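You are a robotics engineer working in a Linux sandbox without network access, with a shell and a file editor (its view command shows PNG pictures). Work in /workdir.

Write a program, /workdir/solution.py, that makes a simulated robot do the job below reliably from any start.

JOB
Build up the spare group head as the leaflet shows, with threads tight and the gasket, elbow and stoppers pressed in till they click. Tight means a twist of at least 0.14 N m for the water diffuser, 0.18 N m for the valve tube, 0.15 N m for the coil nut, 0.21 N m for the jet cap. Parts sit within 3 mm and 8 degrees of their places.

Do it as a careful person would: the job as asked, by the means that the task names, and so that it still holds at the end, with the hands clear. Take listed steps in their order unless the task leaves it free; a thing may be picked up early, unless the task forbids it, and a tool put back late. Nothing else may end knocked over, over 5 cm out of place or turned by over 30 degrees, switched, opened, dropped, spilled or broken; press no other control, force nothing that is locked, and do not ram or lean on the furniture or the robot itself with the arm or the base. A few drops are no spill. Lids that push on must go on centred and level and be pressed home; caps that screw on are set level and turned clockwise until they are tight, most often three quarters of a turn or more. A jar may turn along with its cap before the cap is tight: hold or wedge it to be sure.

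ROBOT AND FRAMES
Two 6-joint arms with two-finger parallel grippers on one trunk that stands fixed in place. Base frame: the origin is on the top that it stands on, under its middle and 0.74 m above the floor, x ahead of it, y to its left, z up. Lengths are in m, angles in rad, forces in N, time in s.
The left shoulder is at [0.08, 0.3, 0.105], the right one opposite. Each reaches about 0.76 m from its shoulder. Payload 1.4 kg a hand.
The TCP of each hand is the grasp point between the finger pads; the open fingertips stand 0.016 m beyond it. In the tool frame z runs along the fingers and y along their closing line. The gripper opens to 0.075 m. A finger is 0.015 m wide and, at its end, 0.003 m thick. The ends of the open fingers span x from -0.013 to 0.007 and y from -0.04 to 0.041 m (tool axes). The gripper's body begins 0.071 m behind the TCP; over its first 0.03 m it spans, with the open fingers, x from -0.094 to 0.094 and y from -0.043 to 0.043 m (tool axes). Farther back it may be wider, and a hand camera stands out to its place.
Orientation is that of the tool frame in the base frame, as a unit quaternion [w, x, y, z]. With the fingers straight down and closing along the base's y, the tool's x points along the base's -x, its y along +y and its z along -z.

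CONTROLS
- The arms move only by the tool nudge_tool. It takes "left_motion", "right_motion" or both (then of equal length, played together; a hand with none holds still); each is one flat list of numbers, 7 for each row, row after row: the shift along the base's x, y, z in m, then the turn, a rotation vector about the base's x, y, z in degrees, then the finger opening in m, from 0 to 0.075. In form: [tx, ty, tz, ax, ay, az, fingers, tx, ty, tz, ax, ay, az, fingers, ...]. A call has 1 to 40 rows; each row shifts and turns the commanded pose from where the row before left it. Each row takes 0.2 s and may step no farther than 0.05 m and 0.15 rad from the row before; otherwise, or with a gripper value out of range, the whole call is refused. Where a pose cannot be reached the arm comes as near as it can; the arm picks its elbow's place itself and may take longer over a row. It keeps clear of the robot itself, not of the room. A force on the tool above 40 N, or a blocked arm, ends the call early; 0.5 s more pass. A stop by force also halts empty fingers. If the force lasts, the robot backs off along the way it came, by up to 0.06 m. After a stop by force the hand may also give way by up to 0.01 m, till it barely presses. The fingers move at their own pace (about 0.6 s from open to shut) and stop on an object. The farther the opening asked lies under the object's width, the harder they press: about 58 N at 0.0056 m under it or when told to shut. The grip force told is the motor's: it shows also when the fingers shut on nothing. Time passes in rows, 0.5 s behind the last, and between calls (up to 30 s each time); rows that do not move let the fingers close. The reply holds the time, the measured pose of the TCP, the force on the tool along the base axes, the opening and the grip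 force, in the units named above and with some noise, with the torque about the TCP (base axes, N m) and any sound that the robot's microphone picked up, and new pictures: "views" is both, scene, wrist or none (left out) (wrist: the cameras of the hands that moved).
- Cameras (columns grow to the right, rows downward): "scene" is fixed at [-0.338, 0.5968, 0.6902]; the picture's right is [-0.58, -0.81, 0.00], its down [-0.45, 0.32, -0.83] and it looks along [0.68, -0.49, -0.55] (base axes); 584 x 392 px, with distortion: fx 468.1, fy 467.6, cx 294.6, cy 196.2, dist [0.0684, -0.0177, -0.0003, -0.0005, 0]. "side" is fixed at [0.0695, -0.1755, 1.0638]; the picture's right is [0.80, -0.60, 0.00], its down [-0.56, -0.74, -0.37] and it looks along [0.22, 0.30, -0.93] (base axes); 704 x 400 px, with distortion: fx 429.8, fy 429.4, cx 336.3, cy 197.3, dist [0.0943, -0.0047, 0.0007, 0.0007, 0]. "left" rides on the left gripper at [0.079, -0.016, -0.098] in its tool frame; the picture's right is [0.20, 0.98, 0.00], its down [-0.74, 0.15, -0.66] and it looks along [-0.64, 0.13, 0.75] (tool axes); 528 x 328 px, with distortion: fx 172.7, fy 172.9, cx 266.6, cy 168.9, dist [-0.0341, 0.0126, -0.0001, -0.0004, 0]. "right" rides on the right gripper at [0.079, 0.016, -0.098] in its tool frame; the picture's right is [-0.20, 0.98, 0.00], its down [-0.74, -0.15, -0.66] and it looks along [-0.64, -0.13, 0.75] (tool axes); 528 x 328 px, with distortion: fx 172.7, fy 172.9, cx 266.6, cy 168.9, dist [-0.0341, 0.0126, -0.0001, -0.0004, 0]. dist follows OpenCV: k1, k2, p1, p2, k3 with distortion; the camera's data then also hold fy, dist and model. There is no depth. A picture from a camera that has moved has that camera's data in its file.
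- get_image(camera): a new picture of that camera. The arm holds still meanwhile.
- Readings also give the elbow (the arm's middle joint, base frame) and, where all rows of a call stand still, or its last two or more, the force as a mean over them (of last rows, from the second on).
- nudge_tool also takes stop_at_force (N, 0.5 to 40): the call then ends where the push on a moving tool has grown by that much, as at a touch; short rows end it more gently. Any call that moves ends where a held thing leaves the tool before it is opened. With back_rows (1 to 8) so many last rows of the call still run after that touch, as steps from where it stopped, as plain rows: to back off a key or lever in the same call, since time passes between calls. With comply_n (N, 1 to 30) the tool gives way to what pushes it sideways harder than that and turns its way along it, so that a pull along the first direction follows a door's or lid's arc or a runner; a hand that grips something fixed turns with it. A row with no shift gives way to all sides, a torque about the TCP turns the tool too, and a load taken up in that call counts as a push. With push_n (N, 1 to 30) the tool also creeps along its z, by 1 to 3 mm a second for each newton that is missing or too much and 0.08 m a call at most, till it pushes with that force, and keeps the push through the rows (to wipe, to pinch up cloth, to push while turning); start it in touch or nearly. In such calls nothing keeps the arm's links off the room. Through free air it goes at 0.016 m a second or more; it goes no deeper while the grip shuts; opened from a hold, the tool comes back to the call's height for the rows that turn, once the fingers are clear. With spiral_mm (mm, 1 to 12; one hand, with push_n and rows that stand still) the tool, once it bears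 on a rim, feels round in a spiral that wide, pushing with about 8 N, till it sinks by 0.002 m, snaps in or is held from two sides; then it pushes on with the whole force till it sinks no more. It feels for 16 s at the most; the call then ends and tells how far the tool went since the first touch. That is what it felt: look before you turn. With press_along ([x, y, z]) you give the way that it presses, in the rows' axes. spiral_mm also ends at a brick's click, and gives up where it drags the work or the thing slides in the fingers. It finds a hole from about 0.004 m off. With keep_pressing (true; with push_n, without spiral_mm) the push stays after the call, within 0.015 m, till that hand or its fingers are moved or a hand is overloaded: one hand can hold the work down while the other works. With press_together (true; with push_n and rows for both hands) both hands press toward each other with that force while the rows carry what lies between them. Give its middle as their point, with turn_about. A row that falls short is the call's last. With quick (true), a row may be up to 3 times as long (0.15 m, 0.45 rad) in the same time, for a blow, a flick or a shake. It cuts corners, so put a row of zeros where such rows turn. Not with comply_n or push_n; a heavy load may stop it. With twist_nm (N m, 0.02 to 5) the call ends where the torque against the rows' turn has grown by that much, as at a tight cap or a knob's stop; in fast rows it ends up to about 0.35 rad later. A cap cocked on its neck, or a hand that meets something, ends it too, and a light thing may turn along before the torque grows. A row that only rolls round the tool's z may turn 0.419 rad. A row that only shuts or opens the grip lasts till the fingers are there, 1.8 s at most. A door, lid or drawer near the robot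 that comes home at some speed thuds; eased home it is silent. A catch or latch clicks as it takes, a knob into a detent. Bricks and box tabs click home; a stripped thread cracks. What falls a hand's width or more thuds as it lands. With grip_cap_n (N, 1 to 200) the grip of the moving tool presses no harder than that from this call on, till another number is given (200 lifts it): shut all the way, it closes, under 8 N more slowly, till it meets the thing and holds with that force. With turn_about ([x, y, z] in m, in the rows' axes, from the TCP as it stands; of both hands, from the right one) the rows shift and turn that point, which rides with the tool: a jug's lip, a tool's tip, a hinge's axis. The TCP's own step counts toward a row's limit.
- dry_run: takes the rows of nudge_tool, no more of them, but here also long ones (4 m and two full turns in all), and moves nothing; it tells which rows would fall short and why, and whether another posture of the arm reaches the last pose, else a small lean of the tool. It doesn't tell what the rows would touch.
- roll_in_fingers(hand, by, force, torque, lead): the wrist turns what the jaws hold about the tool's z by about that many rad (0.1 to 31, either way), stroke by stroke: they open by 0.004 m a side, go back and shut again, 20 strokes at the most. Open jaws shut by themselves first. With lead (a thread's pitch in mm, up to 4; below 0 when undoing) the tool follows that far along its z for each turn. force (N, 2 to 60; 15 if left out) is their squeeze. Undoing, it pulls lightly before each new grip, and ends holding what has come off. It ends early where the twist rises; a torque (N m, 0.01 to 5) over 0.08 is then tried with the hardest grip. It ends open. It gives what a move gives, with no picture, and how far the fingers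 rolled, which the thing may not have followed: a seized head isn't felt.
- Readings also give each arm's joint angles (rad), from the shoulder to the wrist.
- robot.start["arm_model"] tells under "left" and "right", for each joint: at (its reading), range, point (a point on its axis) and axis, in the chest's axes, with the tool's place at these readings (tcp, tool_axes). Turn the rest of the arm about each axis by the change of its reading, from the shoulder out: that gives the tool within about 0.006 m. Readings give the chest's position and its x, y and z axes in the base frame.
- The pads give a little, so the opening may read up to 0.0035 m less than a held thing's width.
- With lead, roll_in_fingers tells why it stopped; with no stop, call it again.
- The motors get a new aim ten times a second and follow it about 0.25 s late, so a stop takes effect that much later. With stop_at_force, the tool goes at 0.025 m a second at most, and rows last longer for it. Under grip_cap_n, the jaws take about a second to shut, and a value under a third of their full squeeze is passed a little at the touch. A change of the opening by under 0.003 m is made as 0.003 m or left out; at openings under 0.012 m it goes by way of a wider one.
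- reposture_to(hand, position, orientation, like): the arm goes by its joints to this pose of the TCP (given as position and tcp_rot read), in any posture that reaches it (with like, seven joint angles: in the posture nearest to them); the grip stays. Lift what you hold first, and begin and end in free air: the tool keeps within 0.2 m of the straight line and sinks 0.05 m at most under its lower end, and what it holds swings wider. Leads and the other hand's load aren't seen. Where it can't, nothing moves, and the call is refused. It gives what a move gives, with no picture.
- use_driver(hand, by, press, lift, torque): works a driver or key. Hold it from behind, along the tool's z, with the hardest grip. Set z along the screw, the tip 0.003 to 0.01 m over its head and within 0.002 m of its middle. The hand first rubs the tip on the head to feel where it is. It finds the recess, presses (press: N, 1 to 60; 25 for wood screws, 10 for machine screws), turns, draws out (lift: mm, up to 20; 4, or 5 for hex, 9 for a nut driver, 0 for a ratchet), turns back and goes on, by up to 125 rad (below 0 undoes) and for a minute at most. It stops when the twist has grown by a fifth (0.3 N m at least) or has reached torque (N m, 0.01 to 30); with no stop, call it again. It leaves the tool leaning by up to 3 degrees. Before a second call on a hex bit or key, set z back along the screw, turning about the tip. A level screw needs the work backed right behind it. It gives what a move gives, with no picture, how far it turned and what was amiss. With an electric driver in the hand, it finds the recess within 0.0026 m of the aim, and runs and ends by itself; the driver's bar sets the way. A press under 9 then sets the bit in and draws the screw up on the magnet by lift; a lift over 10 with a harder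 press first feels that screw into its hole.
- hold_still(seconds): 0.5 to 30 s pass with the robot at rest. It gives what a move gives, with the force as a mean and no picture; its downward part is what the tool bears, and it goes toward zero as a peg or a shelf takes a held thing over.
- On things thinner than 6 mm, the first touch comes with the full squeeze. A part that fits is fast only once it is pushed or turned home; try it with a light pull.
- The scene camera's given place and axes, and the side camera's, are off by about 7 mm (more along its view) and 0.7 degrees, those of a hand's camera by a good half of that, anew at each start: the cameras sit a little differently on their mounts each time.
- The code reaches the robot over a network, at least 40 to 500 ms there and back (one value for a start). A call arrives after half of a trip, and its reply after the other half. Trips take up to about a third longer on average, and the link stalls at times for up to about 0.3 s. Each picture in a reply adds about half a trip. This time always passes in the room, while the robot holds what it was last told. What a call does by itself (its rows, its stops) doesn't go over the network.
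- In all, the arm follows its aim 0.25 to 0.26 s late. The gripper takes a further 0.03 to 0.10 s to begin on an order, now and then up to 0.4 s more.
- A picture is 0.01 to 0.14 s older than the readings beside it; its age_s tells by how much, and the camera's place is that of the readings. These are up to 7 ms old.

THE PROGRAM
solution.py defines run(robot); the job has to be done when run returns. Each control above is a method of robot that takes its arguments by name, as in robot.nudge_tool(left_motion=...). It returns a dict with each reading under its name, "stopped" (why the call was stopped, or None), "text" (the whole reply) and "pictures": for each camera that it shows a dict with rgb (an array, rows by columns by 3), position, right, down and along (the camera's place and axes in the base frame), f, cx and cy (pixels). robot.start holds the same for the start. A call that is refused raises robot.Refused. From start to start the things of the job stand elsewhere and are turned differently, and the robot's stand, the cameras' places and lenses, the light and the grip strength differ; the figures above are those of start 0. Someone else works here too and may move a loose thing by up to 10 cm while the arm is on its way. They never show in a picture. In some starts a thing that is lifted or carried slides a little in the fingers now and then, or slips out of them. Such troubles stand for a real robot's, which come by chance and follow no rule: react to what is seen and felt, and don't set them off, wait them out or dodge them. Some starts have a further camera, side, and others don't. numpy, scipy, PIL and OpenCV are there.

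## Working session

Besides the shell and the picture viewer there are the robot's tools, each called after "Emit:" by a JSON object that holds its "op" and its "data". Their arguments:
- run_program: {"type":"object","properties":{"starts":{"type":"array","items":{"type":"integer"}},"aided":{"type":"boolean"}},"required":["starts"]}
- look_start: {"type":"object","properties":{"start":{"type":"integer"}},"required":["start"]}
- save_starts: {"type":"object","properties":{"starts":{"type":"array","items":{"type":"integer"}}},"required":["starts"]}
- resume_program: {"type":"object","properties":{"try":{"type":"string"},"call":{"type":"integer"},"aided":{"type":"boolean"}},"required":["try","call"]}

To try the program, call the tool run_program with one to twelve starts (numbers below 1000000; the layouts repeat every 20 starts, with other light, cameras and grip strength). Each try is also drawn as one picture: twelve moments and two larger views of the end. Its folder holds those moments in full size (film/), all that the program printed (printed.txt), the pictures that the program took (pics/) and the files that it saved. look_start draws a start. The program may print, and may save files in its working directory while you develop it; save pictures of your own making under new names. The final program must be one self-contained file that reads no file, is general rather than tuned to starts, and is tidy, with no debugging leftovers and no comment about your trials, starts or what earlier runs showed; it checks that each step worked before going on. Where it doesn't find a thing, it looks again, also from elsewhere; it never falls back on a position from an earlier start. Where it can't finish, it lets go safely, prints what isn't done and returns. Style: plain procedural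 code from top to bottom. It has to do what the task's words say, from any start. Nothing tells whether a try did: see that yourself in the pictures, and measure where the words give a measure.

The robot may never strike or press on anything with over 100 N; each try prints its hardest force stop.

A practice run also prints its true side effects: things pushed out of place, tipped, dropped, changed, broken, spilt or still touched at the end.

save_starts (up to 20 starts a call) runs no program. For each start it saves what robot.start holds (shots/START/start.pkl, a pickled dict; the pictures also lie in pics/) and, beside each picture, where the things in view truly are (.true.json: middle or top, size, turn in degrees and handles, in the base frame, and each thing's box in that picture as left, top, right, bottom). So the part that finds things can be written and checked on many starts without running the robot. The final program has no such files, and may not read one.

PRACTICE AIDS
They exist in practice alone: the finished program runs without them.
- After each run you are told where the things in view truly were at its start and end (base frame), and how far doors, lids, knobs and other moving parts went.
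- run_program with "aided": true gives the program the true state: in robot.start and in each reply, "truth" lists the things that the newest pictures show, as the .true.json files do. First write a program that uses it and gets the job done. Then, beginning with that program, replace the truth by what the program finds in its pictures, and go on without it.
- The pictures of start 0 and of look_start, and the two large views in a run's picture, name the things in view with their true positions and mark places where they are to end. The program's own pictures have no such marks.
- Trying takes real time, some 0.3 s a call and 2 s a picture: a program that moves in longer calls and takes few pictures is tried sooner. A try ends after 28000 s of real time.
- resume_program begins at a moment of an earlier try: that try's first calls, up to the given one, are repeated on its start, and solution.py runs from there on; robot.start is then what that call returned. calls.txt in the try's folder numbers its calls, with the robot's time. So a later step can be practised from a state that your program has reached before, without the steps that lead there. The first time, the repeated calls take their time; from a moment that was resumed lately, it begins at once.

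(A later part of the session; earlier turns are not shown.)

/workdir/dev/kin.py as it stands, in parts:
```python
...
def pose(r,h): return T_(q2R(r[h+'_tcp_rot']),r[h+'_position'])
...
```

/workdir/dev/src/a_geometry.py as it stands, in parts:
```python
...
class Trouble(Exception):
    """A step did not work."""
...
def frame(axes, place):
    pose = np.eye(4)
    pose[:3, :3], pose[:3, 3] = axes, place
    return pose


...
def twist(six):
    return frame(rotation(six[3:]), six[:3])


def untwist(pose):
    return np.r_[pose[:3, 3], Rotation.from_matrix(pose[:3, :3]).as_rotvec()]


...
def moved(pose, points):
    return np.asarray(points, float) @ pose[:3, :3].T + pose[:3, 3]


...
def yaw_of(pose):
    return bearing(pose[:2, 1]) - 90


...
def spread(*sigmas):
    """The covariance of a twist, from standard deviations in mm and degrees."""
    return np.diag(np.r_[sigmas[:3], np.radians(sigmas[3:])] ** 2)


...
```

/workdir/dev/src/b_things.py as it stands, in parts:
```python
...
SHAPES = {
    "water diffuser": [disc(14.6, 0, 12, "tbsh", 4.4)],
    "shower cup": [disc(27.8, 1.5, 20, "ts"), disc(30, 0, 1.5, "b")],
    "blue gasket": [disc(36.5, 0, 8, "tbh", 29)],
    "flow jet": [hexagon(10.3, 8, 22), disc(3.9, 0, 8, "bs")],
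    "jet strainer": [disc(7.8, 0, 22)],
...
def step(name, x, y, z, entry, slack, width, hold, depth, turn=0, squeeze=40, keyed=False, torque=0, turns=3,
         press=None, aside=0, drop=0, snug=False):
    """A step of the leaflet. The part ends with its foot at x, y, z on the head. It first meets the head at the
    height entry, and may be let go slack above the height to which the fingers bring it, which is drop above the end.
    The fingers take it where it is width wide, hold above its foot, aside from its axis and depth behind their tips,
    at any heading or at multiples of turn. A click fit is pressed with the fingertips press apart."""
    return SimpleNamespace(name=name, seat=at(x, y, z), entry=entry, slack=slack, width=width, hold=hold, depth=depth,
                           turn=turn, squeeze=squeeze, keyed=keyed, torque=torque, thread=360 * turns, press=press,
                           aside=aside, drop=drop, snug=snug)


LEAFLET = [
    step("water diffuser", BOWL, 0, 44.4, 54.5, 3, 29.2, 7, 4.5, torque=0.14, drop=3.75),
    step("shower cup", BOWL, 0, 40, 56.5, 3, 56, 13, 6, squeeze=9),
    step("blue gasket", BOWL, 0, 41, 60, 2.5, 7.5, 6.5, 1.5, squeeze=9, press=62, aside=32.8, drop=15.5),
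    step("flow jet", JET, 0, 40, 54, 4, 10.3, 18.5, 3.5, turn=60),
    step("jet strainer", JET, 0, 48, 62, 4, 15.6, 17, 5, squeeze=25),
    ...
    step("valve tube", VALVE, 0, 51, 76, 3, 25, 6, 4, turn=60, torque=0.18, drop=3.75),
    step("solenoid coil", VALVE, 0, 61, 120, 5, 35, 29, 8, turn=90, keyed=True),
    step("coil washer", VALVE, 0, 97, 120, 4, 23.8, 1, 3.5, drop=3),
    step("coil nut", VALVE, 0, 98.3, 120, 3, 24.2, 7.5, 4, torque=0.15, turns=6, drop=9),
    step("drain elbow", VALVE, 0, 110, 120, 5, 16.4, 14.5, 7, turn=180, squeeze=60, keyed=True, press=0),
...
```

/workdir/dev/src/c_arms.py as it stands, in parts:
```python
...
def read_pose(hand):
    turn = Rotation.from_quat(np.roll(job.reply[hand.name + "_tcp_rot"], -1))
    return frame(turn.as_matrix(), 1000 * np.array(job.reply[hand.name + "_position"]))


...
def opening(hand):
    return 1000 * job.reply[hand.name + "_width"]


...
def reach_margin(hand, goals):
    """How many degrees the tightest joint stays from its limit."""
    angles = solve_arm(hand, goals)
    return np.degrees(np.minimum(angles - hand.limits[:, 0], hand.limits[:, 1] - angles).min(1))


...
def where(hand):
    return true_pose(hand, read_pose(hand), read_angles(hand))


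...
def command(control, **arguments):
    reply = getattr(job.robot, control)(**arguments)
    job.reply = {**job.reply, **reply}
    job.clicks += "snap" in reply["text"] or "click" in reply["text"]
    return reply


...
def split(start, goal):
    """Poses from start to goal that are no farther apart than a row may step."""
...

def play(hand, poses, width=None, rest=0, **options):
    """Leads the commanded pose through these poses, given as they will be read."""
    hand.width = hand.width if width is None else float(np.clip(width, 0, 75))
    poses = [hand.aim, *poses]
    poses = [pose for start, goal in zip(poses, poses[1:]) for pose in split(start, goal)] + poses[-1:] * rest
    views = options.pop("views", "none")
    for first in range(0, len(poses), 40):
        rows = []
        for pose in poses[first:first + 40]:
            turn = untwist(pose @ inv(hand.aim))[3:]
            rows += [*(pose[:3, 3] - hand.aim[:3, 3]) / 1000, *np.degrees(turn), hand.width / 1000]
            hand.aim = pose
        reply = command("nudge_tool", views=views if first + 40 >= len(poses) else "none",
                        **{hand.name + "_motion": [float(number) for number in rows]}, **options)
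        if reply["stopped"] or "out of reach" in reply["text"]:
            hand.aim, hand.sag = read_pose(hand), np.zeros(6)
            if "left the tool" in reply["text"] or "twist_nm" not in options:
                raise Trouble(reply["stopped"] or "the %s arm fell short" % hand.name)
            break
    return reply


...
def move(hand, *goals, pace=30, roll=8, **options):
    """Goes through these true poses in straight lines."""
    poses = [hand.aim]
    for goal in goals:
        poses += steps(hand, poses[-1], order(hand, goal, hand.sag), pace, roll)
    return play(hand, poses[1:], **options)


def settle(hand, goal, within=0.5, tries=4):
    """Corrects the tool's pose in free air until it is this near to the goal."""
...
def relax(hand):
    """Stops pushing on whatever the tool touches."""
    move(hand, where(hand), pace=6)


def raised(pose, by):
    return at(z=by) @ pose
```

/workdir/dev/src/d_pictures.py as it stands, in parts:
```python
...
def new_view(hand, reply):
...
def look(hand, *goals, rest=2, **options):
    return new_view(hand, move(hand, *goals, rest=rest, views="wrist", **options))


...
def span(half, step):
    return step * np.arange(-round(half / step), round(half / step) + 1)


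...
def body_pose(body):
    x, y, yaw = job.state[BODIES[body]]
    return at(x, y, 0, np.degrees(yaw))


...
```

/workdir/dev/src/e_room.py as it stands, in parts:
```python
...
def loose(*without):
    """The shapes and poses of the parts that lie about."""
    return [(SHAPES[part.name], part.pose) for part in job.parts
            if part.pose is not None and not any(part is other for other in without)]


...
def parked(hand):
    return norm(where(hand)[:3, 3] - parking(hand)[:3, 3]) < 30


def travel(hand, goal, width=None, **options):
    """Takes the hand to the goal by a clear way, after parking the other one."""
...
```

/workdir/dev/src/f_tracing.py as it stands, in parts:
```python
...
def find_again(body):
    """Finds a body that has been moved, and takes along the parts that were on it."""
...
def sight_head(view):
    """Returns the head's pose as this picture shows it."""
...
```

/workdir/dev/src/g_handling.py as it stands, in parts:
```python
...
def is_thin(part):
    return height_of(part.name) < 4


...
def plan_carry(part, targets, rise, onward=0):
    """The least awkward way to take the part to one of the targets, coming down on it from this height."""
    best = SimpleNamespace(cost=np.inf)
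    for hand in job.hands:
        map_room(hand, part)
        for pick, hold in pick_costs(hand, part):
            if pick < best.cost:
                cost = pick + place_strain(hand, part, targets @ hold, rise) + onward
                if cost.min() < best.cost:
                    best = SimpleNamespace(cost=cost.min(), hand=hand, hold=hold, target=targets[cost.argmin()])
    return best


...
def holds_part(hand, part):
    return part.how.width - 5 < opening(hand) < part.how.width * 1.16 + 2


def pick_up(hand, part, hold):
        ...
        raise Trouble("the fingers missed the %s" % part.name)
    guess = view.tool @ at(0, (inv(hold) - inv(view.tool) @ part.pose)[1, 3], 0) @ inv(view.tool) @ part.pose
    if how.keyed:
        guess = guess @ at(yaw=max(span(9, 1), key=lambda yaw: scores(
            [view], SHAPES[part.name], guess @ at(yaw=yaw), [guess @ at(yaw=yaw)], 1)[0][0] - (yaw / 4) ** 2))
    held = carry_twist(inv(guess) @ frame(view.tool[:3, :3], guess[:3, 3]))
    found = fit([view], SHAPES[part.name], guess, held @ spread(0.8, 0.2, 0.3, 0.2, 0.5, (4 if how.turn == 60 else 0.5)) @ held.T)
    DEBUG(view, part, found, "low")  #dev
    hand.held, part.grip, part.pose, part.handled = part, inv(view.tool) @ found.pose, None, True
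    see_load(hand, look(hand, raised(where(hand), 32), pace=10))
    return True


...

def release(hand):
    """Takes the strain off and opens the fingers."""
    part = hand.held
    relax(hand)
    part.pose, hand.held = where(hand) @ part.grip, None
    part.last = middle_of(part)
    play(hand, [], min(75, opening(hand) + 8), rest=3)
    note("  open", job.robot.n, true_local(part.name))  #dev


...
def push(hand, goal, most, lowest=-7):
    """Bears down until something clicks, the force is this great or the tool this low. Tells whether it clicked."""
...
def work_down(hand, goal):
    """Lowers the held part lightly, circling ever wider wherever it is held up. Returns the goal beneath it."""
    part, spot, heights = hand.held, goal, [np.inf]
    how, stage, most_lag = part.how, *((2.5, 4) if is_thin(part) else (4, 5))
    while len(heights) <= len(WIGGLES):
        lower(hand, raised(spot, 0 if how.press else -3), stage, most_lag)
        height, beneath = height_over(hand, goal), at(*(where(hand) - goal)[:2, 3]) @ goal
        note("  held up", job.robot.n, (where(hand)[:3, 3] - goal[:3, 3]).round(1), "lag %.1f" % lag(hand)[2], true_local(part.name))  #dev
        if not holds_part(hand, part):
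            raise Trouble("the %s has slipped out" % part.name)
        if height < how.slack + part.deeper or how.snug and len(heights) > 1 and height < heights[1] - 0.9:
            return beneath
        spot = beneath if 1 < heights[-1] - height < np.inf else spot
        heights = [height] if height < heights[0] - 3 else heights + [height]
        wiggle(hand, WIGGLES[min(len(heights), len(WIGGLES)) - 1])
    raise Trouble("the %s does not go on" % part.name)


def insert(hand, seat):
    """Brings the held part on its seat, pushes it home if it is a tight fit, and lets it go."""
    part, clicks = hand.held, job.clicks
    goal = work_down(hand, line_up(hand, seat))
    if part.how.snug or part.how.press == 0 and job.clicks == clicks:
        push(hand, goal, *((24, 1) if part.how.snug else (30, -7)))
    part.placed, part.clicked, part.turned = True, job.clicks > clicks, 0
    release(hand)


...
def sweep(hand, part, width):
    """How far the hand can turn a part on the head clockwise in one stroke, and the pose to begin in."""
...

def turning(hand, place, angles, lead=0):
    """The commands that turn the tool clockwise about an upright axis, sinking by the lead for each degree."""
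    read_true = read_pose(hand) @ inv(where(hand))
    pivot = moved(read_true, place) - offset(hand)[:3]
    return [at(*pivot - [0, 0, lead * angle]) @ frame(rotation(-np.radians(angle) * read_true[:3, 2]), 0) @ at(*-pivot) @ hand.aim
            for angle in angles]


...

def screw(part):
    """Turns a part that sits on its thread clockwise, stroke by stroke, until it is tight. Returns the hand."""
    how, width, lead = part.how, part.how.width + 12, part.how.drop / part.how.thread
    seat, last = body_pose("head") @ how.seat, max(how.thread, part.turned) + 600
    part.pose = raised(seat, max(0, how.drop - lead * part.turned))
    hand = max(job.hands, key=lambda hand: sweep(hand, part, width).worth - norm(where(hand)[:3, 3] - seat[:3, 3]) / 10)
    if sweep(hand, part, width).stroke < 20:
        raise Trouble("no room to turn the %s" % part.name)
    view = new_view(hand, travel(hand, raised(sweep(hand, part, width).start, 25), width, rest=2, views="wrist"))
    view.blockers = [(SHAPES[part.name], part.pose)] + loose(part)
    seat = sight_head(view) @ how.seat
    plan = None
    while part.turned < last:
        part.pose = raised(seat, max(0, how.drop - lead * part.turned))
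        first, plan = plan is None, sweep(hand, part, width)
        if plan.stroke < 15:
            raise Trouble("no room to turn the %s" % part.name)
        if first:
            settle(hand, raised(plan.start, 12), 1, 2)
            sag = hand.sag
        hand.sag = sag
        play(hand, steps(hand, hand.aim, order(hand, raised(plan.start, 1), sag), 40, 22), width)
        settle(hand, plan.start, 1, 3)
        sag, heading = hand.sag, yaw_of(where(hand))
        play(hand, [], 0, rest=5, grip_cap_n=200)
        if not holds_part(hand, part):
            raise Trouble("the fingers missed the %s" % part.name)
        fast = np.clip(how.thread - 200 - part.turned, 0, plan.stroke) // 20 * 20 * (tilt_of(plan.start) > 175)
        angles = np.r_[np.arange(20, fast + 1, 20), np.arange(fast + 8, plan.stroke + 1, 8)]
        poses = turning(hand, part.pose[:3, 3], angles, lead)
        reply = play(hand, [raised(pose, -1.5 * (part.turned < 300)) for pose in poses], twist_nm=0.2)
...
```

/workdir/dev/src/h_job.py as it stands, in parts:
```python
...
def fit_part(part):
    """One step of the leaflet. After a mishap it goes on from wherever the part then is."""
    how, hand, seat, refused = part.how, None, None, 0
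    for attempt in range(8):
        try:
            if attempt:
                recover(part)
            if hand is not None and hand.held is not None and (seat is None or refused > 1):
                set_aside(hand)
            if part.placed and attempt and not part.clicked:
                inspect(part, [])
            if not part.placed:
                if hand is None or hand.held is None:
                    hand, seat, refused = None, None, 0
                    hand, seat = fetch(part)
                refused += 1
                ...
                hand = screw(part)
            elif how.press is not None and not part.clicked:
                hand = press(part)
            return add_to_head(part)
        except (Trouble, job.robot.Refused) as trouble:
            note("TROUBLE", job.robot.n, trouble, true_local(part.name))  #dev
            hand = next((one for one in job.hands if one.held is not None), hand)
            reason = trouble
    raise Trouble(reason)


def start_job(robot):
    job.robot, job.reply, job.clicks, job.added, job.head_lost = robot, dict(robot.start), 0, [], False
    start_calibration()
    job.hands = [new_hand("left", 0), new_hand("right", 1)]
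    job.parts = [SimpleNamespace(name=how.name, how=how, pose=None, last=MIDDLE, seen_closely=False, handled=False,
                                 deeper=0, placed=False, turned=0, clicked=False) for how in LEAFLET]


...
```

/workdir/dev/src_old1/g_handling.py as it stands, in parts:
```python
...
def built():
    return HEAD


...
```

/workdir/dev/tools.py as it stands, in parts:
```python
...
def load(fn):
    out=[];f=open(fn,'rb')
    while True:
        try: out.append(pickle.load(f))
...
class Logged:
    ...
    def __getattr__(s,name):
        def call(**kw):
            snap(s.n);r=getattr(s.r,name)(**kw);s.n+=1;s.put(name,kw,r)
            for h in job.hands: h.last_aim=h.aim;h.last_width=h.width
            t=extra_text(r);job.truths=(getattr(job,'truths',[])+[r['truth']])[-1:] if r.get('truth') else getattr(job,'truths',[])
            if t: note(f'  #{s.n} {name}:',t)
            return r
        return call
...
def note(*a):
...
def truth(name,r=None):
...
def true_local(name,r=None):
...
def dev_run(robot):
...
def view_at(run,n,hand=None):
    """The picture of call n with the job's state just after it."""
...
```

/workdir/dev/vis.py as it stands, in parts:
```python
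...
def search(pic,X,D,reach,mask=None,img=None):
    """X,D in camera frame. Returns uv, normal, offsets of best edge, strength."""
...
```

```bash
cd /workdir/dev; cat > ed.py <<'E'
def sub(p,*pairs):
    p='/workdir/dev/src/'+p;s=open(p).read()
    for a,b in zip(pairs[::2],pairs[1::2]):
        assert s.count(a)==1,(p,a,s.count(a));s=s.replace(a,b)
    open(p,'w').write(s)
def func(p,name,text):
    """Replaces a top-level function."""
    import re
    p='/workdir/dev/src/'+p;s=open(p).read();m=re.search(r'^def %s\(.*?(?=\n\n\n|\n*\Z)'%name,s,re.S|re.M);assert m,name
    open(p,'w').write(s[:m.start()]+text.strip('\n')+s[m.end():])
E
python - <<'E'
from ed import *
func('c_arms.py','play','''
def play(hand, poses, width=None, rest=0, **options):
    """Leads the commanded pose through these poses, given as they will be read."""
    width = hand.width if width is None else float(np.clip(width, 0, 75))
    poses = [hand.aim, *poses]
    poses = [pose for start, goal in zip(poses, poses[1:]) for pose in split(start, goal)] + poses[-1:] * rest
    views = options.pop("views", "none")
    for first in range(0, len(poses), 40):
        batch, rows = poses[first:first + 40], []
        for start, goal in zip([hand.aim, *batch], batch):
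            rows += [*(goal[:3, 3] - start[:3, 3]) / 1000, *np.degrees(untwist(goal @ inv(start))[3:]), width / 1000]
        reply = command("nudge_tool", views=views if first + 40 >= len(poses) else "none",
                        **{hand.name + "_motion": [float(number) for number in rows]}, **options)
        hand.aim, hand.width = batch[-1], width
        if reply["stopped"] or "out of reach" in reply["text"]:
            hand.aim, hand.sag = read_pose(hand), np.zeros(6)
            if "left the tool" in reply["text"] or "twist_nm" not in options:
                raise Trouble(reply["stopped"] or "the %s arm fell short" % hand.name)
            break
    return reply
''')
sub('b_things.py',
'drop=0, snug=False):','drop=0, snug=False, spare=0.26, yaw=0):',
'seat=at(x, y, z), entry','seat=at(x, y, z, yaw), entry',
'drop=drop, snug=snug)','drop=drop, snug=snug, spare=spare)',
'turn=90, keyed=True),','turn=90, keyed=True, yaw=3),',
'turns=6, drop=9),','turns=6, drop=9, spare=0.17),')
sub('g_handling.py',
'''        if height < how.slack + part.deeper or how.snug and len(heights) > 1 and height < heights[1] - 0.9:
''','''        caught = how.snug and len(heights) > 1 and height < min(heights[1], how.entry - how.seat[2, 3] + 0.5) - 1.2
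        if caught or height < how.slack + part.deeper:
''',
'''        push(hand, goal, *((24, 1) if part.how.snug else (30, -7)))
''','''        push(hand, goal, *((24, 1) if part.how.snug else (30, -7)))
    if is_thin(part):
        see_tilt(hand, look(hand))
''',
'''def release(hand):''','''def see_tilt(hand, view):
    """Checks that a ring has not tipped in the fingers."""
    part = hand.held
    middle, tilts = at(*moved(part.grip, [0, 0, part.how.hold])), span(35, 7)
    holds = [middle @ twist([0, 0, 0, 0, np.radians(tilt), 0]) @ inv(middle) @ part.grip for tilt in tilts]
    view.blockers = [([solid for solid in built() if solid.radius < 11], body_pose("head"))]
    merits = [fit([view], SHAPES[part.name], view.tool @ hold, spread(1, 1, 1, 1, 1, 0.01)).match for hold in holds]
    note("  tilts", np.round(merits, 2), true_local(part.name))  #dev
    if abs(tilts[np.argmax(merits)]) > 10 and max(merits) > merits[len(tilts) // 2] + 0.1:
        part.grip, part.askew = holds[np.argmax(merits)], True
        raise Trouble("the %s has tipped in the fingers" % part.name)


def release(hand):''',
'''part.grip, part.pose, part.handled = part, inv(view.tool) @ found.pose, None, True
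''','''part.grip, part.pose, part.handled = part, inv(view.tool) @ found.pose, None, True
    part.askew = False
''')
func('g_handling.py','tighten','''
def tighten(hand, place, aim):
    """Turns on in small steps as long as the part resists, up to this torque. Returns the most that it withstood."""
    felt = [0]
    for count in range(14):
        felt.append(play(hand, turning(hand, place, [2]), rest=1)[hand.name + "_wrist_torque"][2])
        if min(felt[-2:]) > aim or count > 4 and max(felt[-2:]) < 0.17:
            break
    note("  tighten", np.round(felt, 2), true_local(job.current.name), true_local("solenoid coil") + true_local("valve tube") if job.current.name == "coil nut" else "")  #dev
    return np.minimum(felt[:-1], felt[1:]).max()


def stroke(hand, part, angle):
    """Grips the part and turns it by this angle, slowly near the thread's end. Tells whether it has come tight."""
    how, heading = part.how, yaw_of(where(hand))
    play(hand, [], 0, rest=5, grip_cap_n=200)
    if not holds_part(hand, part):
        part.misses += 1
        raise Trouble("the fingers missed the %s" % part.name)
    fast = np.clip(how.thread - 130 - part.turned, 0, angle) // 20 * 20
    poses = turning(hand, part.pose[:3, 3], [*np.arange(20, fast + 1, 20), *np.arange(fast + 4, angle + 1, 4)],
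                    how.drop / how.thread)
    reply = play(hand, [raised(pose, -1.5 * (part.turned < 300)) for pose in poses], twist_nm=0.17)
    note("  stroke", job.robot.n, hand.name, round(part.turned), angle, (where(hand)[:3, 3] - part.pose[:3, 3]).round(1), round(opening(hand), 1), job.reply[hand.name + "_wrist_torque"], true_local(part.name), true_local("solenoid coil") if part.name == "coil nut" else "")  #dev
    tight = reply["stopped"] and tighten(hand, part.pose[:3, 3], how.torque + how.spare) > how.torque + 0.14
    part.turned += max(20, (heading - yaw_of(where(hand)) + 60) % 360 - 60)
    if reply["stopped"]:
        relax(hand)
    play(hand, [], how.width + 12, rest=2)
    return tight
''')
func('g_handling.py','screw','''
def screw(part):
    """Turns a part that sits on its thread clockwise, stroke by stroke, until it is tight. Returns the hand."""
    how, width, lead = part.how, part.how.width + 12, part.how.drop / part.how.thread
    seat, last, stalls = body_pose("head") @ how.seat, max(how.thread, part.turned) + 600, 0
    part.pose = raised(seat, max(0, how.drop - lead * part.turned))
    hand = max(job.hands, key=lambda hand: sweep(hand, part, width).worth - norm(where(hand)[:3, 3] - seat[:3, 3]) / 10)
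    view = new_view(hand, travel(hand, raised(room_to_turn(hand, part, width).start, 25), width, rest=2, views="wrist"))
    view.blockers = [(SHAPES[part.name], part.pose)] + loose(part)
    seat = sight_head(view) @ how.seat
    part.pose = raised(seat, max(0, how.drop - lead * part.turned))
    settle(hand, raised(room_to_turn(hand, part, width).start, 12), 1, 2)
    while part.turned < last:
        part.pose = raised(seat, max(0, how.drop - lead * part.turned))
        plan = room_to_turn(hand, part, width)
        move(hand, raised(plan.start, 1), pace=44, roll=22)
        settle(hand, plan.start, 1, 3)
        stalls = stalls + 1 if stroke(hand, part, plan.stroke) else 0
        if stalls > (0 if part.turned > how.thread - 100 else 2):
            note("  tight after", round(part.turned))  #dev
            return hand
    raise Trouble("the %s did not come tight" % part.name)
''')
sub('g_handling.py','''def turning(hand''','''def room_to_turn(hand, part, width):
    plan = sweep(hand, part, width)
    if plan.stroke < 15:
        raise Trouble("there is no room to turn the %s" % part.name)
    return plan


def turning(hand''')
func('h_job.py','recover','''
def back_off(hand, part):
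    """Stops pushing, opens the fingers unless they hold the part, and lifts the hand."""
    for _ in range(3):
        try:
            move(hand, where(hand), pace=6, rest=4)
            if hand.held is not None and opening(hand) < part.how.width - 5:
                part.last, hand.held = where(hand)[:3, 3], None
            if hand.held is None:
                play(hand, [], min(75, max(opening(hand), part.how.width) + 8), rest=3)
            now = where(hand)
            goals = [at(*now[:3, 3] + [0, 0, rise], yaw) @ frame(now[:3, :3], 0) for rise in (25, 12, 0) for yaw in (0, 8, -8)]
            return move(hand, goals[np.argmax(np.minimum(reach_margin(hand, goals), 0.5))], pace=10)
        except (Trouble, job.robot.Refused):
            continue


def recover(part):
    """Gets the hands clear after a step that went wrong, and notes whether the part has been lost."""
    for hand in job.hands:
        if not parked(hand) or hand.held is not None:
            back_off(hand, part)
    if part.misses > 1:
        part.misses, part.placed, part.pose = 0, False, None
    if job.head_lost:
        job.head_lost = False
        find_again("head")
''')
sub('h_job.py','(seat is None or refused > 1):','(seat is None or refused > 1 or part.askew):',
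'''    raise Trouble(reason)
''','''    for hand in job.hands:
        back_off(hand, part)
    raise Trouble(reason)
''',
'deeper=0, placed=False, turned=0, clicked=False) for how in LEAFLET]','''deeper=0, askew=False, placed=False, turned=0, misses=0, clicked=False)
                 for how in LEAFLET]''')
s=open('tools.py').read()
s=s.replace("            for h in job.hands: h.last_aim=h.aim;h.last_width=h.width\n","")
s=s.replace('''    for h in job.hands:
        h.aim,h.width=getattr(h,'last_aim',h.aim),getattr(h,'last_width',h.width)
        if job.reply.get('stopped'): h.aim=read_pose(h)
''','''    for p in job.parts: p.askew=getattr(p,'askew',False);p.misses=getattr(p,'misses',0)
    for s in job.added: s.frame=getattr(s,'frame',None)
    for h in job.hands: h.aim,h.width=vars(h).pop('last_aim',h.aim),vars(h).pop('last_width',h.width)
''')
open('tools.py','w').write(s)
E
cat > ../solution.py <<'E'
import sys; sys.path.insert(0,'/workdir/dev')
import tools
def run(robot): tools.dev_run(robot)
E
cp ../solution.py sol_dev.py
cat > t34.py <<'E'
from tools import *
for run,n in (('037_start0',234),('037_start0',186),('037_start0',185),('037_start0',184),('037_start0',183)):
    pass
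log=load('/workdir/runs/037_start0/log.pkl');print([e[0] for e in log if e[3]['pictures']])
for n in [e[0] for e in log if e[3]['pictures'] and e[0]>90][:-1]:
    v=view_at('037_start0',n,'left');h=job.left
    if h.held is None: continue
    job.true_head=[t for e in log[:1] for t in truth('spare group head',e[3])][0]
    try: see_tilt(h,v)
    except Trouble as t: print(t)
E
python t34.py
```

```text
[0, 1, 2, 3, 4, 5, 6, 7, 8, 9, 10, 12, 13, 14, 15, 16, 17, 18, 19, 20, 21, 24, 31, 32, 34, 35, 56, 57, 93, 94, 115, 116, 151, 152, 179, 180, 235]
  tilts [0.15 0.32 0.34 0.38 0.42 0.42 0.41 0.36 0.24 0.17 0.13] <6.9 2.2 z72-75 y2 t1>
  tilts [0.22 0.23 0.36 0.41 0.47 0.51 0.41 0.43 0.22 0.18 0.13] <7.3 -0.0 z58-61 y2 t1>
  tilts [0.23 0.23 0.23 0.33 0.38 0.4  0.37 0.32 0.2  0.12 0.11] <9.2 -0.6 z71-75 y3 t1>
  tilts [0.24 0.24 0.34 0.41 0.46 0.51 0.42 0.41 0.22 0.17 0.15] <8.2 -0.3 z58-62 y3 t1>
  tilts [0.21 0.2  0.31 0.37 0.39 0.37 0.38 0.32 0.19 0.2  0.15] <9.2 -0.6 z73-77 y3 t1>
  tilts [0.17 0.19 0.26 0.35 0.42 0.44 0.38 0.3  0.21 0.11 0.07] <6.9 2.2 z59-63 y3 t1>
  tilts [0.1  0.12 0.12 0.12 0.11 0.11 0.09 0.2  0.26 0.41 0.34] <9.5 0.4 z65-84 y8 t25>
the valve seal has tipped in the fingers
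  tilts [0.12 0.08 0.09 0.1  0.15 0.22 0.2  0.31 0.37 0.4  0.32] <6.9 2.2 z53-71 y8 t24>
the valve seal has tipped in the fingers
```

Emit:
{"op": "run_program", "data": {"starts": [0,3,4,7,8,9], "aided": true}}

```text
start 0: the program ran to its end; ended at 1116 s after 698 calls; force stops 0; side effects: none; picture: runs/038_start0/film.png
truly, at the start (base frame, m): spare group head middle [0.276, 0.053, 0.028], turned -164.0 degrees; shower cup middle [0.253, 0.437, 0.016], turned -90.0 degrees; valve seal middle [0.243, 0.36, 0.02], turned -90.0 degrees; valve plunger middle [0.298, 0.504, 0.014], turned 43.0 degrees; solenoid coil middle [0.354, 0.325, 0.024], turned -90.0 degrees; coil washer middle [0.246, -0.117, 0.019], turned -90.0 degrees; flow jet middle [0.286, -0.18, 0.017], turned 25.0 degrees; jet strainer middle [0.315, -0.344, 0.011], turned 28.0 degrees; copper ring middle [0.356, -0.18, 0.019], turned -90.0 degrees; water diffuser middle [0.246, 0.303, 0.012], turned -90.0 degrees; blue gasket middle [0.343, 0.433, 0.01], turned -90.0 degrees; valve tube middle [0.301, 0.3, 0.041], turned -90.0 degrees; coil nut middle [0.301, -0.117, 0.011], turned -90.0 degrees; drain elbow middle [0.358, -0.117, 0.017], turned -90.0 degrees; jet cap middle [0.365, -0.236, 0.019], turned 144.0 degrees; red stopper middle [0.272, -0.241, 0.016], turned -131.0 degrees
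truly, at the end (base frame, m): spare group head middle [0.276, 0.053, 0.028], turned -164.0 degrees; shower cup middle [0.345, 0.073, 0.05], turned -165.0 degrees; valve seal middle [0.268, 0.051, 0.049], turned -165.0 degrees; solenoid coil middle [0.267, 0.055, 0.079], turned -169.0 degrees; coil washer middle [0.269, 0.051, 0.098], turned -42.0 degrees; flow jet middle [0.215, 0.036, 0.051], turned 24.0 degrees; copper ring middle [0.215, 0.036, 0.049], turned -74.0 degrees; water diffuser middle [0.345, 0.073, 0.05], turned -124.0 degrees; blue gasket middle [0.345, 0.073, 0.046], turned -119.0 degrees; valve tube middle [0.268, 0.051, 0.085], turned -149.0 degrees; coil nut middle [0.268, 0.051, 0.103], turned -95.0 degrees; drain elbow middle [0.27, 0.044, 0.121], turned -166.0 degrees; jet cap middle [0.214, 0.035, 0.063], turned 148.0 degrees; red stopper middle [0.18, -0.008, 0.047], turned -61.0 degrees; red stopper middle [0.162, 0.054, 0.047], turned 65.0 degrees; red napkin middle [0.264, -0.483, 0.018], its own corners [[0.197, -0.4, 0.005], [0.176, -0.56, 0.005], [0.356, -0.544, 0.005], [0.324, -0.399, 0.005]], 33% lying open
The group head is built up.

start 3: the program crashed; ended at 1345 s after 806 calls; force stops 0; side effects: none; picture: runs/038_start3/film.png
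truly, at the start (base frame, m): spare group head middle [0.241, 0.018, 0.028], turned 163.0 degrees; shower cup middle [0.253, 0.387, 0.016], turned -90.0 degrees; valve seal middle [0.243, 0.31, 0.02], turned -90.0 degrees; valve plunger middle [0.313, 0.454, 0.014], turned 104.0 degrees; solenoid coil middle [0.354, 0.275, 0.024], turned -90.0 degrees; coil washer middle [0.246, -0.167, 0.019], turned -90.0 degrees; flow jet middle [0.343, -0.391, 0.011], turned 156.0 degrees; jet strainer middle [0.313, -0.296, 0.017], turned -94.0 degrees; copper ring middle [0.356, -0.23, 0.019], turned -90.0 degrees; water diffuser middle [0.246, 0.253, 0.012], turned -90.0 degrees; blue gasket middle [0.343, 0.383, 0.01], turned -90.0 degrees; valve tube middle [0.301, 0.25, 0.041], turned -90.0 degrees; coil nut middle [0.301, -0.167, 0.011], turned -90.0 degrees; drain elbow middle [0.358, -0.167, 0.017], turned -90.0 degrees; jet cap middle [0.269, -0.265, 0.019], turned 82.0 degrees; red stopper middle [0.249, -0.335, 0.016], turned 177.0 degrees
truly, at the end (base frame, m): spare group head middle [0.241, 0.018, 0.028], turned 163.0 degrees; shower cup middle [0.309, -0.003, 0.05], turned -168.0 degrees; valve seal middle [0.233, 0.02, 0.049], turned -150.0 degrees; valve plunger middle [0.233, 0.02, 0.062], turned 17.0 degrees; solenoid coil middle [0.235, 0.025, 0.079], turned 156.0 degrees; coil washer middle [0.234, 0.02, 0.098], turned -79.0 degrees; copper ring middle [0.18, 0.037, 0.049], turned -78.0 degrees; water diffuser middle [0.31, -0.004, 0.05], turned -125.0 degrees; blue gasket middle [0.31, -0.004, 0.046], turned -153.0 degrees; valve tube middle [0.233, 0.02, 0.085], turned -159.0 degrees; coil nut middle [0.233, 0.02, 0.103], turned -75.0 degrees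; drain elbow middle [0.232, 0.014, 0.121], turned 171.0 degrees; jet cap middle [0.18, 0.037, 0.063], turned 155.0 degrees; red stopper middle [0.127, 0.02, 0.047], turned -89.0 degrees; red stopper middle [0.183, 0.12, 0.01], turned 19.0 degrees; orange t-shirt middle [0.313, 0.604, 0.036], its own corners (two of the hem, then the upper outer ends) [[0.258, 0.522, 0.006], [0.25, 0.688, 0.013], [0.286, 0.655, 0.015], [0.309, 0.573, 0.005]], the middle of its top edge [0.322, 0.664, 0.009], 19% lying open
le>
  File "solution.py", line 3, in run
    def run(robot): tools.dev_run(robot)
                    ~~~~~~~~~~~~~^^^^^^^
  File "/workdir/dev/tools.py", line 127, in dev_run
    try: run(Logged(robot))
         ~~~^^^^^^^^^^^^^^^
  File "/workdir/dev/src/h_job.py", line 129, in run
    finish()
    ~~~~~~^^
  File "/workdir/dev/src/h_job.py", line 114, in finish
    travel(hand, parking(hand))
    ~~~~~~^^^^^^^^^^^^^^^^^^^^^
  File "/workdir/dev/src/e_room.py", line 131, in travel
    travel(partner(hand), parking(partner(hand)))
    ~~~~~~^^^^^^^^^^^^^^^^^^^^^^^^^^^^^^^^^^^^^^^
  File "/workdir/dev/src/e_room.py", line 131, in travel
    travel(partner(hand), parking(partner(hand)))
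    ~~~~~~^^^^^^^^^^^^^^^^^^^^^^^^^^^^^^^^^^^^^^^
  File "/workdir/dev/src/e_room.py", line 131, in travel
    travel(partner(hand), parking(partner(hand)))
    ~~~~~~^^^^^^^^^^^^^^^^^^^^^^^^^^^^^^^^^^^^^^^
  [Previous line repeated 982 more times]
  File "/workdir/dev/src/e_room.py", line 130, in travel
    if not parked(partner(hand)):
           ~~~~~~^^^^^^^^^^^^^^^
  File "/workdir/dev/src/e_room.py", line 125, in parked
    return norm(where(hand)[:3, 3] - parking(hand)[:3, 3]) < 30
                ~~~~~^^^^^^
  File "/workdir/dev/src/c_arms.py", line 103, in where
    return true_pose(hand, read_pose(hand), read_angles(hand))
  File "/workdir/dev/src/c_arms.py", line 98, in true_pose
    bent = chain(hand, angles + errors[:6])[0] @ inv(chain(hand, angles)[0])
           ~~~~~^^^^^^^^^^^^^^^^^^^^^^^^^^^
  File "/workdir/dev/src/c_arms.py", line 59, in chain
    return pose @ hand.home, np.c_[np.cross(pivots, axes), axes].T
                                   ~~~~~~~~^^^^^^^^^^^^^^
    a = moveaxis(a, axisa, -1)
    source = normalize_axis_tuple(source, a.ndim, 'source')
    axis = tuple(normalize_axis_index(ax, ndim, argname) for ax in axis)
                ^^^^^^^^^^^^^^^^^^^^^^^^^^^^^^^^^^^^^^^^^^^^^^^^^^^^^^^^
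RecursionError: maximum recursion depth exceeded

start 4: the program ran to its end; ended at 1441 s after 776 calls; force stops 0; side effects: none; picture: runs/038_start4/film.png
truly, at the start (base frame, m): spare group head middle [0.275, 0.087, 0.028], turned 16.0 degrees; shower cup middle [0.253, 0.487, 0.016], turned -90.0 degrees; valve seal middle [0.243, 0.41, 0.02], turned -90.0 degrees; valve plunger middle [0.284, 0.383, 0.02], turned -69.0 degrees; solenoid coil middle [0.354, 0.375, 0.024], turned -90.0 degrees; coil washer middle [0.246, -0.067, 0.019], turned -90.0 degrees; flow jet middle [0.306, -0.27, 0.011], turned -170.0 degrees; jet strainer middle [0.234, -0.245, 0.017], turned -2.0 degrees; copper ring middle [0.356, -0.13, 0.019], turned -90.0 degrees; water diffuser middle [0.246, 0.353, 0.012], turned -90.0 degrees; blue gasket middle [0.348, 0.465, 0.01], turned 81.0 degrees; valve tube middle [0.301, 0.35, 0.041], turned -90.0 degrees; coil nut middle [0.301, -0.067, 0.011], turned -90.0 degrees; drain elbow middle [0.358, -0.067, 0.017], turned -90.0 degrees; jet cap middle [0.353, -0.203, 0.019], turned -90.0 degrees; red stopper middle [0.312, -0.224, 0.016], turned 121.0 degrees
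truly, at the end (base frame, m): spare group head middle [0.275, 0.087, 0.028], turned 16.0 degrees; shower cup middle [0.206, 0.067, 0.05], turned 174.0 degrees; valve seal middle [0.283, 0.089, 0.049], turned 28.0 degrees; valve plunger middle [0.283, 0.09, 0.062], turned -147.0 degrees; solenoid coil middle [0.284, 0.084, 0.079], turned 6.0 degrees; coil washer middle [0.283, 0.09, 0.098], turned -83.0 degrees; flow jet middle [0.338, 0.105, 0.051], turned -161.0 degrees; copper ring middle [0.337, 0.105, 0.049], turned -95.0 degrees; water diffuser middle [0.206, 0.067, 0.05], turned -146.0 degrees; blue gasket middle [0.206, 0.067, 0.046], turned 5.0 degrees; valve tube middle [0.283, 0.089, 0.085], turned -147.0 degrees; coil nut middle [0.283, 0.089, 0.103], turned -87.0 degrees; drain elbow middle [0.281, 0.096, 0.121], turned 16.0 degrees; jet cap middle [0.337, 0.105, 0.063], turned 171.0 degrees; red stopper middle [0.389, 0.087, 0.047], turned -17.0 degrees; red napkin middle [0.264, -0.433, 0.018], its own corners [[0.197, -0.35, 0.005], [0.176, -0.51, 0.005], [0.356, -0.494, 0.005], [0.324, -0.349, 0.005]], 33% lying open
The group head is built up.

start 7: the program ran to its end; ended at 1066 s after 659 calls; force stops 0; side effects: none; picture: runs/038_start7/film.png
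truly, at the start (base frame, m): spare group head middle [0.261, 0.023, 0.028], turned -113.0 degrees; shower cup middle [0.253, 0.387, 0.016], turned -90.0 degrees; valve seal middle [0.243, 0.31, 0.02], turned -90.0 degrees; valve plunger middle [0.34, 0.312, 0.02], turned 177.0 degrees; solenoid coil middle [0.354, 0.275, 0.024], turned -90.0 degrees; coil washer middle [0.246, -0.167, 0.019], turned -90.0 degrees; flow jet middle [0.293, -0.271, 0.017], turned -172.0 degrees; jet strainer middle [0.328, -0.342, 0.017], turned 161.0 degrees; copper ring middle [0.356, -0.23, 0.019], turned -90.0 degrees; water diffuser middle [0.246, 0.253, 0.012], turned -90.0 degrees; blue gasket middle [0.343, 0.383, 0.01], turned -90.0 degrees; valve tube middle [0.301, 0.25, 0.041], turned -90.0 degrees; coil nut middle [0.301, -0.167, 0.011], turned -90.0 degrees; drain elbow middle [0.358, -0.167, 0.017], turned -90.0 degrees; jet cap middle [0.353, -0.303, 0.019], turned -90.0 degrees; red stopper middle [0.259, -0.241, 0.016], turned -112.0 degrees
truly, at the end (base frame, m): spare group head middle [0.262, 0.023, 0.028], turned -113.0 degrees; shower cup middle [0.29, 0.089, 0.05], turned -152.0 degrees; valve seal middle [0.259, 0.016, 0.049], turned -146.0 degrees; valve plunger middle [0.259, 0.016, 0.062], turned -173.0 degrees; solenoid coil middle [0.254, 0.019, 0.079], turned -119.0 degrees; coil washer middle [0.258, 0.016, 0.098], turned -67.0 degrees; copper ring middle [0.236, -0.035, 0.049], turned -86.0 degrees; water diffuser middle [0.29, 0.09, 0.05], turned -138.0 degrees; blue gasket middle [0.29, 0.09, 0.046], turned -139.0 degrees; valve tube middle [0.259, 0.016, 0.085], turned -151.0 degrees; coil nut middle [0.259, 0.016, 0.103], turned -75.0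 degrees; drain elbow middle [0.265, 0.013, 0.121], turned -113.0 degrees; jet cap middle [0.237, -0.036, 0.063], turned -53.0 degrees; red stopper middle [0.249, -0.09, 0.047], turned -96.0 degrees; red stopper middle [0.19, -0.065, 0.047], turned 127.0 degrees; red napkin middle [0.264, -0.533, 0.018], its own corners [[0.197, -0.45, 0.005], [0.176, -0.61, 0.005], [0.356, -0.594, 0.005], [0.324, -0.449, 0.005]], 33% lying open
The group head is built up.

start 8: the program ran to its end; ended at 1424 s after 748 calls; force stops 0; side effects: none; picture: runs/038_start8/film.png
truly, at the start (base frame, m): spare group head middle [0.328, 0.155, 0.028], turned -67.0 degrees; shower cup middle [0.253, 0.487, 0.016], turned -90.0 degrees; valve seal middle [0.243, 0.41, 0.02], turned -90.0 degrees; valve plunger middle [0.278, 0.547, 0.014], turned -30.0 degrees; solenoid coil middle [0.354, 0.375, 0.024], turned -90.0 degrees; coil washer middle [0.246, -0.067, 0.019], turned -90.0 degrees; flow jet middle [0.257, -0.182, 0.017], turned 39.0 degrees; jet strainer middle [0.292, -0.169, 0.017], turned -167.0 degrees; copper ring middle [0.356, -0.13, 0.019], turned -90.0 degrees; water diffuser middle [0.246, 0.353, 0.012], turned -90.0 degrees; blue gasket middle [0.343, 0.483, 0.01], turned -90.0 degrees; valve tube middle [0.301, 0.35, 0.041], turned -90.0 degrees; coil nut middle [0.301, -0.067, 0.011], turned -90.0 degrees; drain elbow middle [0.358, -0.067, 0.017], turned -90.0 degrees; jet cap middle [0.353, -0.203, 0.019], turned -90.0 degrees; red stopper middle [0.274, -0.271, 0.01], turned -74.0 degrees
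truly, at the end (base frame, m): spare group head middle [0.328, 0.155, 0.028], turned -67.0 degrees; shower cup middle [0.299, 0.221, 0.05], turned -146.0 degrees; valve seal middle [0.331, 0.147, 0.049], turned 105.0 degrees; valve plunger middle [0.331, 0.147, 0.062], turned -105.0 degrees; solenoid coil middle [0.326, 0.145, 0.079], turned -75.0 degrees; coil washer middle [0.331, 0.147, 0.098], turned -68.0 degrees; flow jet middle [0.353, 0.096, 0.051], turned 29.0 degrees; jet strainer middle [0.353, 0.097, 0.059], turned -152.0 degrees; copper ring middle [0.353, 0.096, 0.049], turned -67.0 degrees; blue gasket middle [0.3, 0.221, 0.046], turned -134.0 degrees; valve tube middle [0.331, 0.147, 0.085], turned -130.0 degrees; coil nut middle [0.331, 0.147, 0.103], turned -71.0 degrees; drain elbow middle [0.337, 0.15, 0.121], turned -67.0 degrees; jet cap middle [0.353, 0.096, 0.063], turned -44.0 degrees; red stopper middle [0.341, 0.042, 0.047], turned -11.0 degrees; red stopper middle [0.4, 0.067, 0.047], turned -71.0 degrees
The group head is built up.

start 9: the program ran to its end; ended at 943 s after 555 calls; force stops 0; side effects: none; picture: runs/038_start9/film.png
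truly, at the start (base frame, m): spare group head middle [0.277, 0.125, 0.028], turned 24.0 degrees; shower cup middle [0.253, 0.487, 0.016], turned -90.0 degrees; valve seal middle [0.243, 0.41, 0.02], turned -90.0 degrees; valve plunger middle [0.322, 0.558, 0.014], turned 130.0 degrees; solenoid coil middle [0.354, 0.375, 0.024], turned -90.0 degrees; coil washer middle [0.246, -0.067, 0.019], turned -90.0 degrees; flow jet middle [0.232, -0.19, 0.017], turned -75.0 degrees; jet strainer middle [0.264, -0.184, 0.017], turned -64.0 degrees; copper ring middle [0.356, -0.13, 0.019], turned -90.0 degrees; water diffuser middle [0.246, 0.353, 0.012], turned -90.0 degrees; blue gasket middle [0.343, 0.483, 0.01], turned -90.0 degrees; valve tube middle [0.301, 0.35, 0.041], turned -90.0 degrees; coil nut middle [0.301, -0.067, 0.011], turned -90.0 degrees; drain elbow middle [0.358, -0.067, 0.017], turned -90.0 degrees; jet cap middle [0.282, -0.125, 0.019], turned -8.0 degrees; red stopper middle [0.235, -0.224, 0.016], turned -108.0 degrees
truly, at the end (base frame, m): spare group head middle [0.277, 0.125, 0.028], turned 24.0 degrees; shower cup middle [0.211, 0.095, 0.05], turned 173.0 degrees; valve seal middle [0.285, 0.127, 0.049], turned 167.0 degrees; valve plunger middle [0.284, 0.128, 0.062], turned 52.0 degrees; solenoid coil middle [0.286, 0.123, 0.079], turned 26.0 degrees; coil washer middle [0.251, 0.226, 0.001], turned -41.0 degrees; flow jet middle [0.335, 0.151, 0.051], turned -69.0 degrees; jet strainer middle [0.335, 0.15, 0.059], turned -22.0 degrees; copper ring middle [0.335, 0.15, 0.049], turned -59.0 degrees; blue gasket middle [0.211, 0.096, 0.046], turned 180.0 degrees; valve tube middle [0.284, 0.128, 0.085], turned -129.0 degrees; coil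 nut middle [0.301, -0.067, 0.011], turned -90.0 degrees; drain elbow middle [0.358, -0.067, 0.017], turned -90.0 degrees; jet cap middle [0.335, 0.15, 0.063], turned -2.0 degrees; red stopper middle [0.235, -0.224, 0.016], turned -108.0 degrees; red stopper middle [0.366, -0.294, 0.01], turned 29.0 degrees
Stopped because neither arm can bring the coil washer to the head. Not fitted: coil washer, coil nut, drain elbow, red stopper, red stopper.
```

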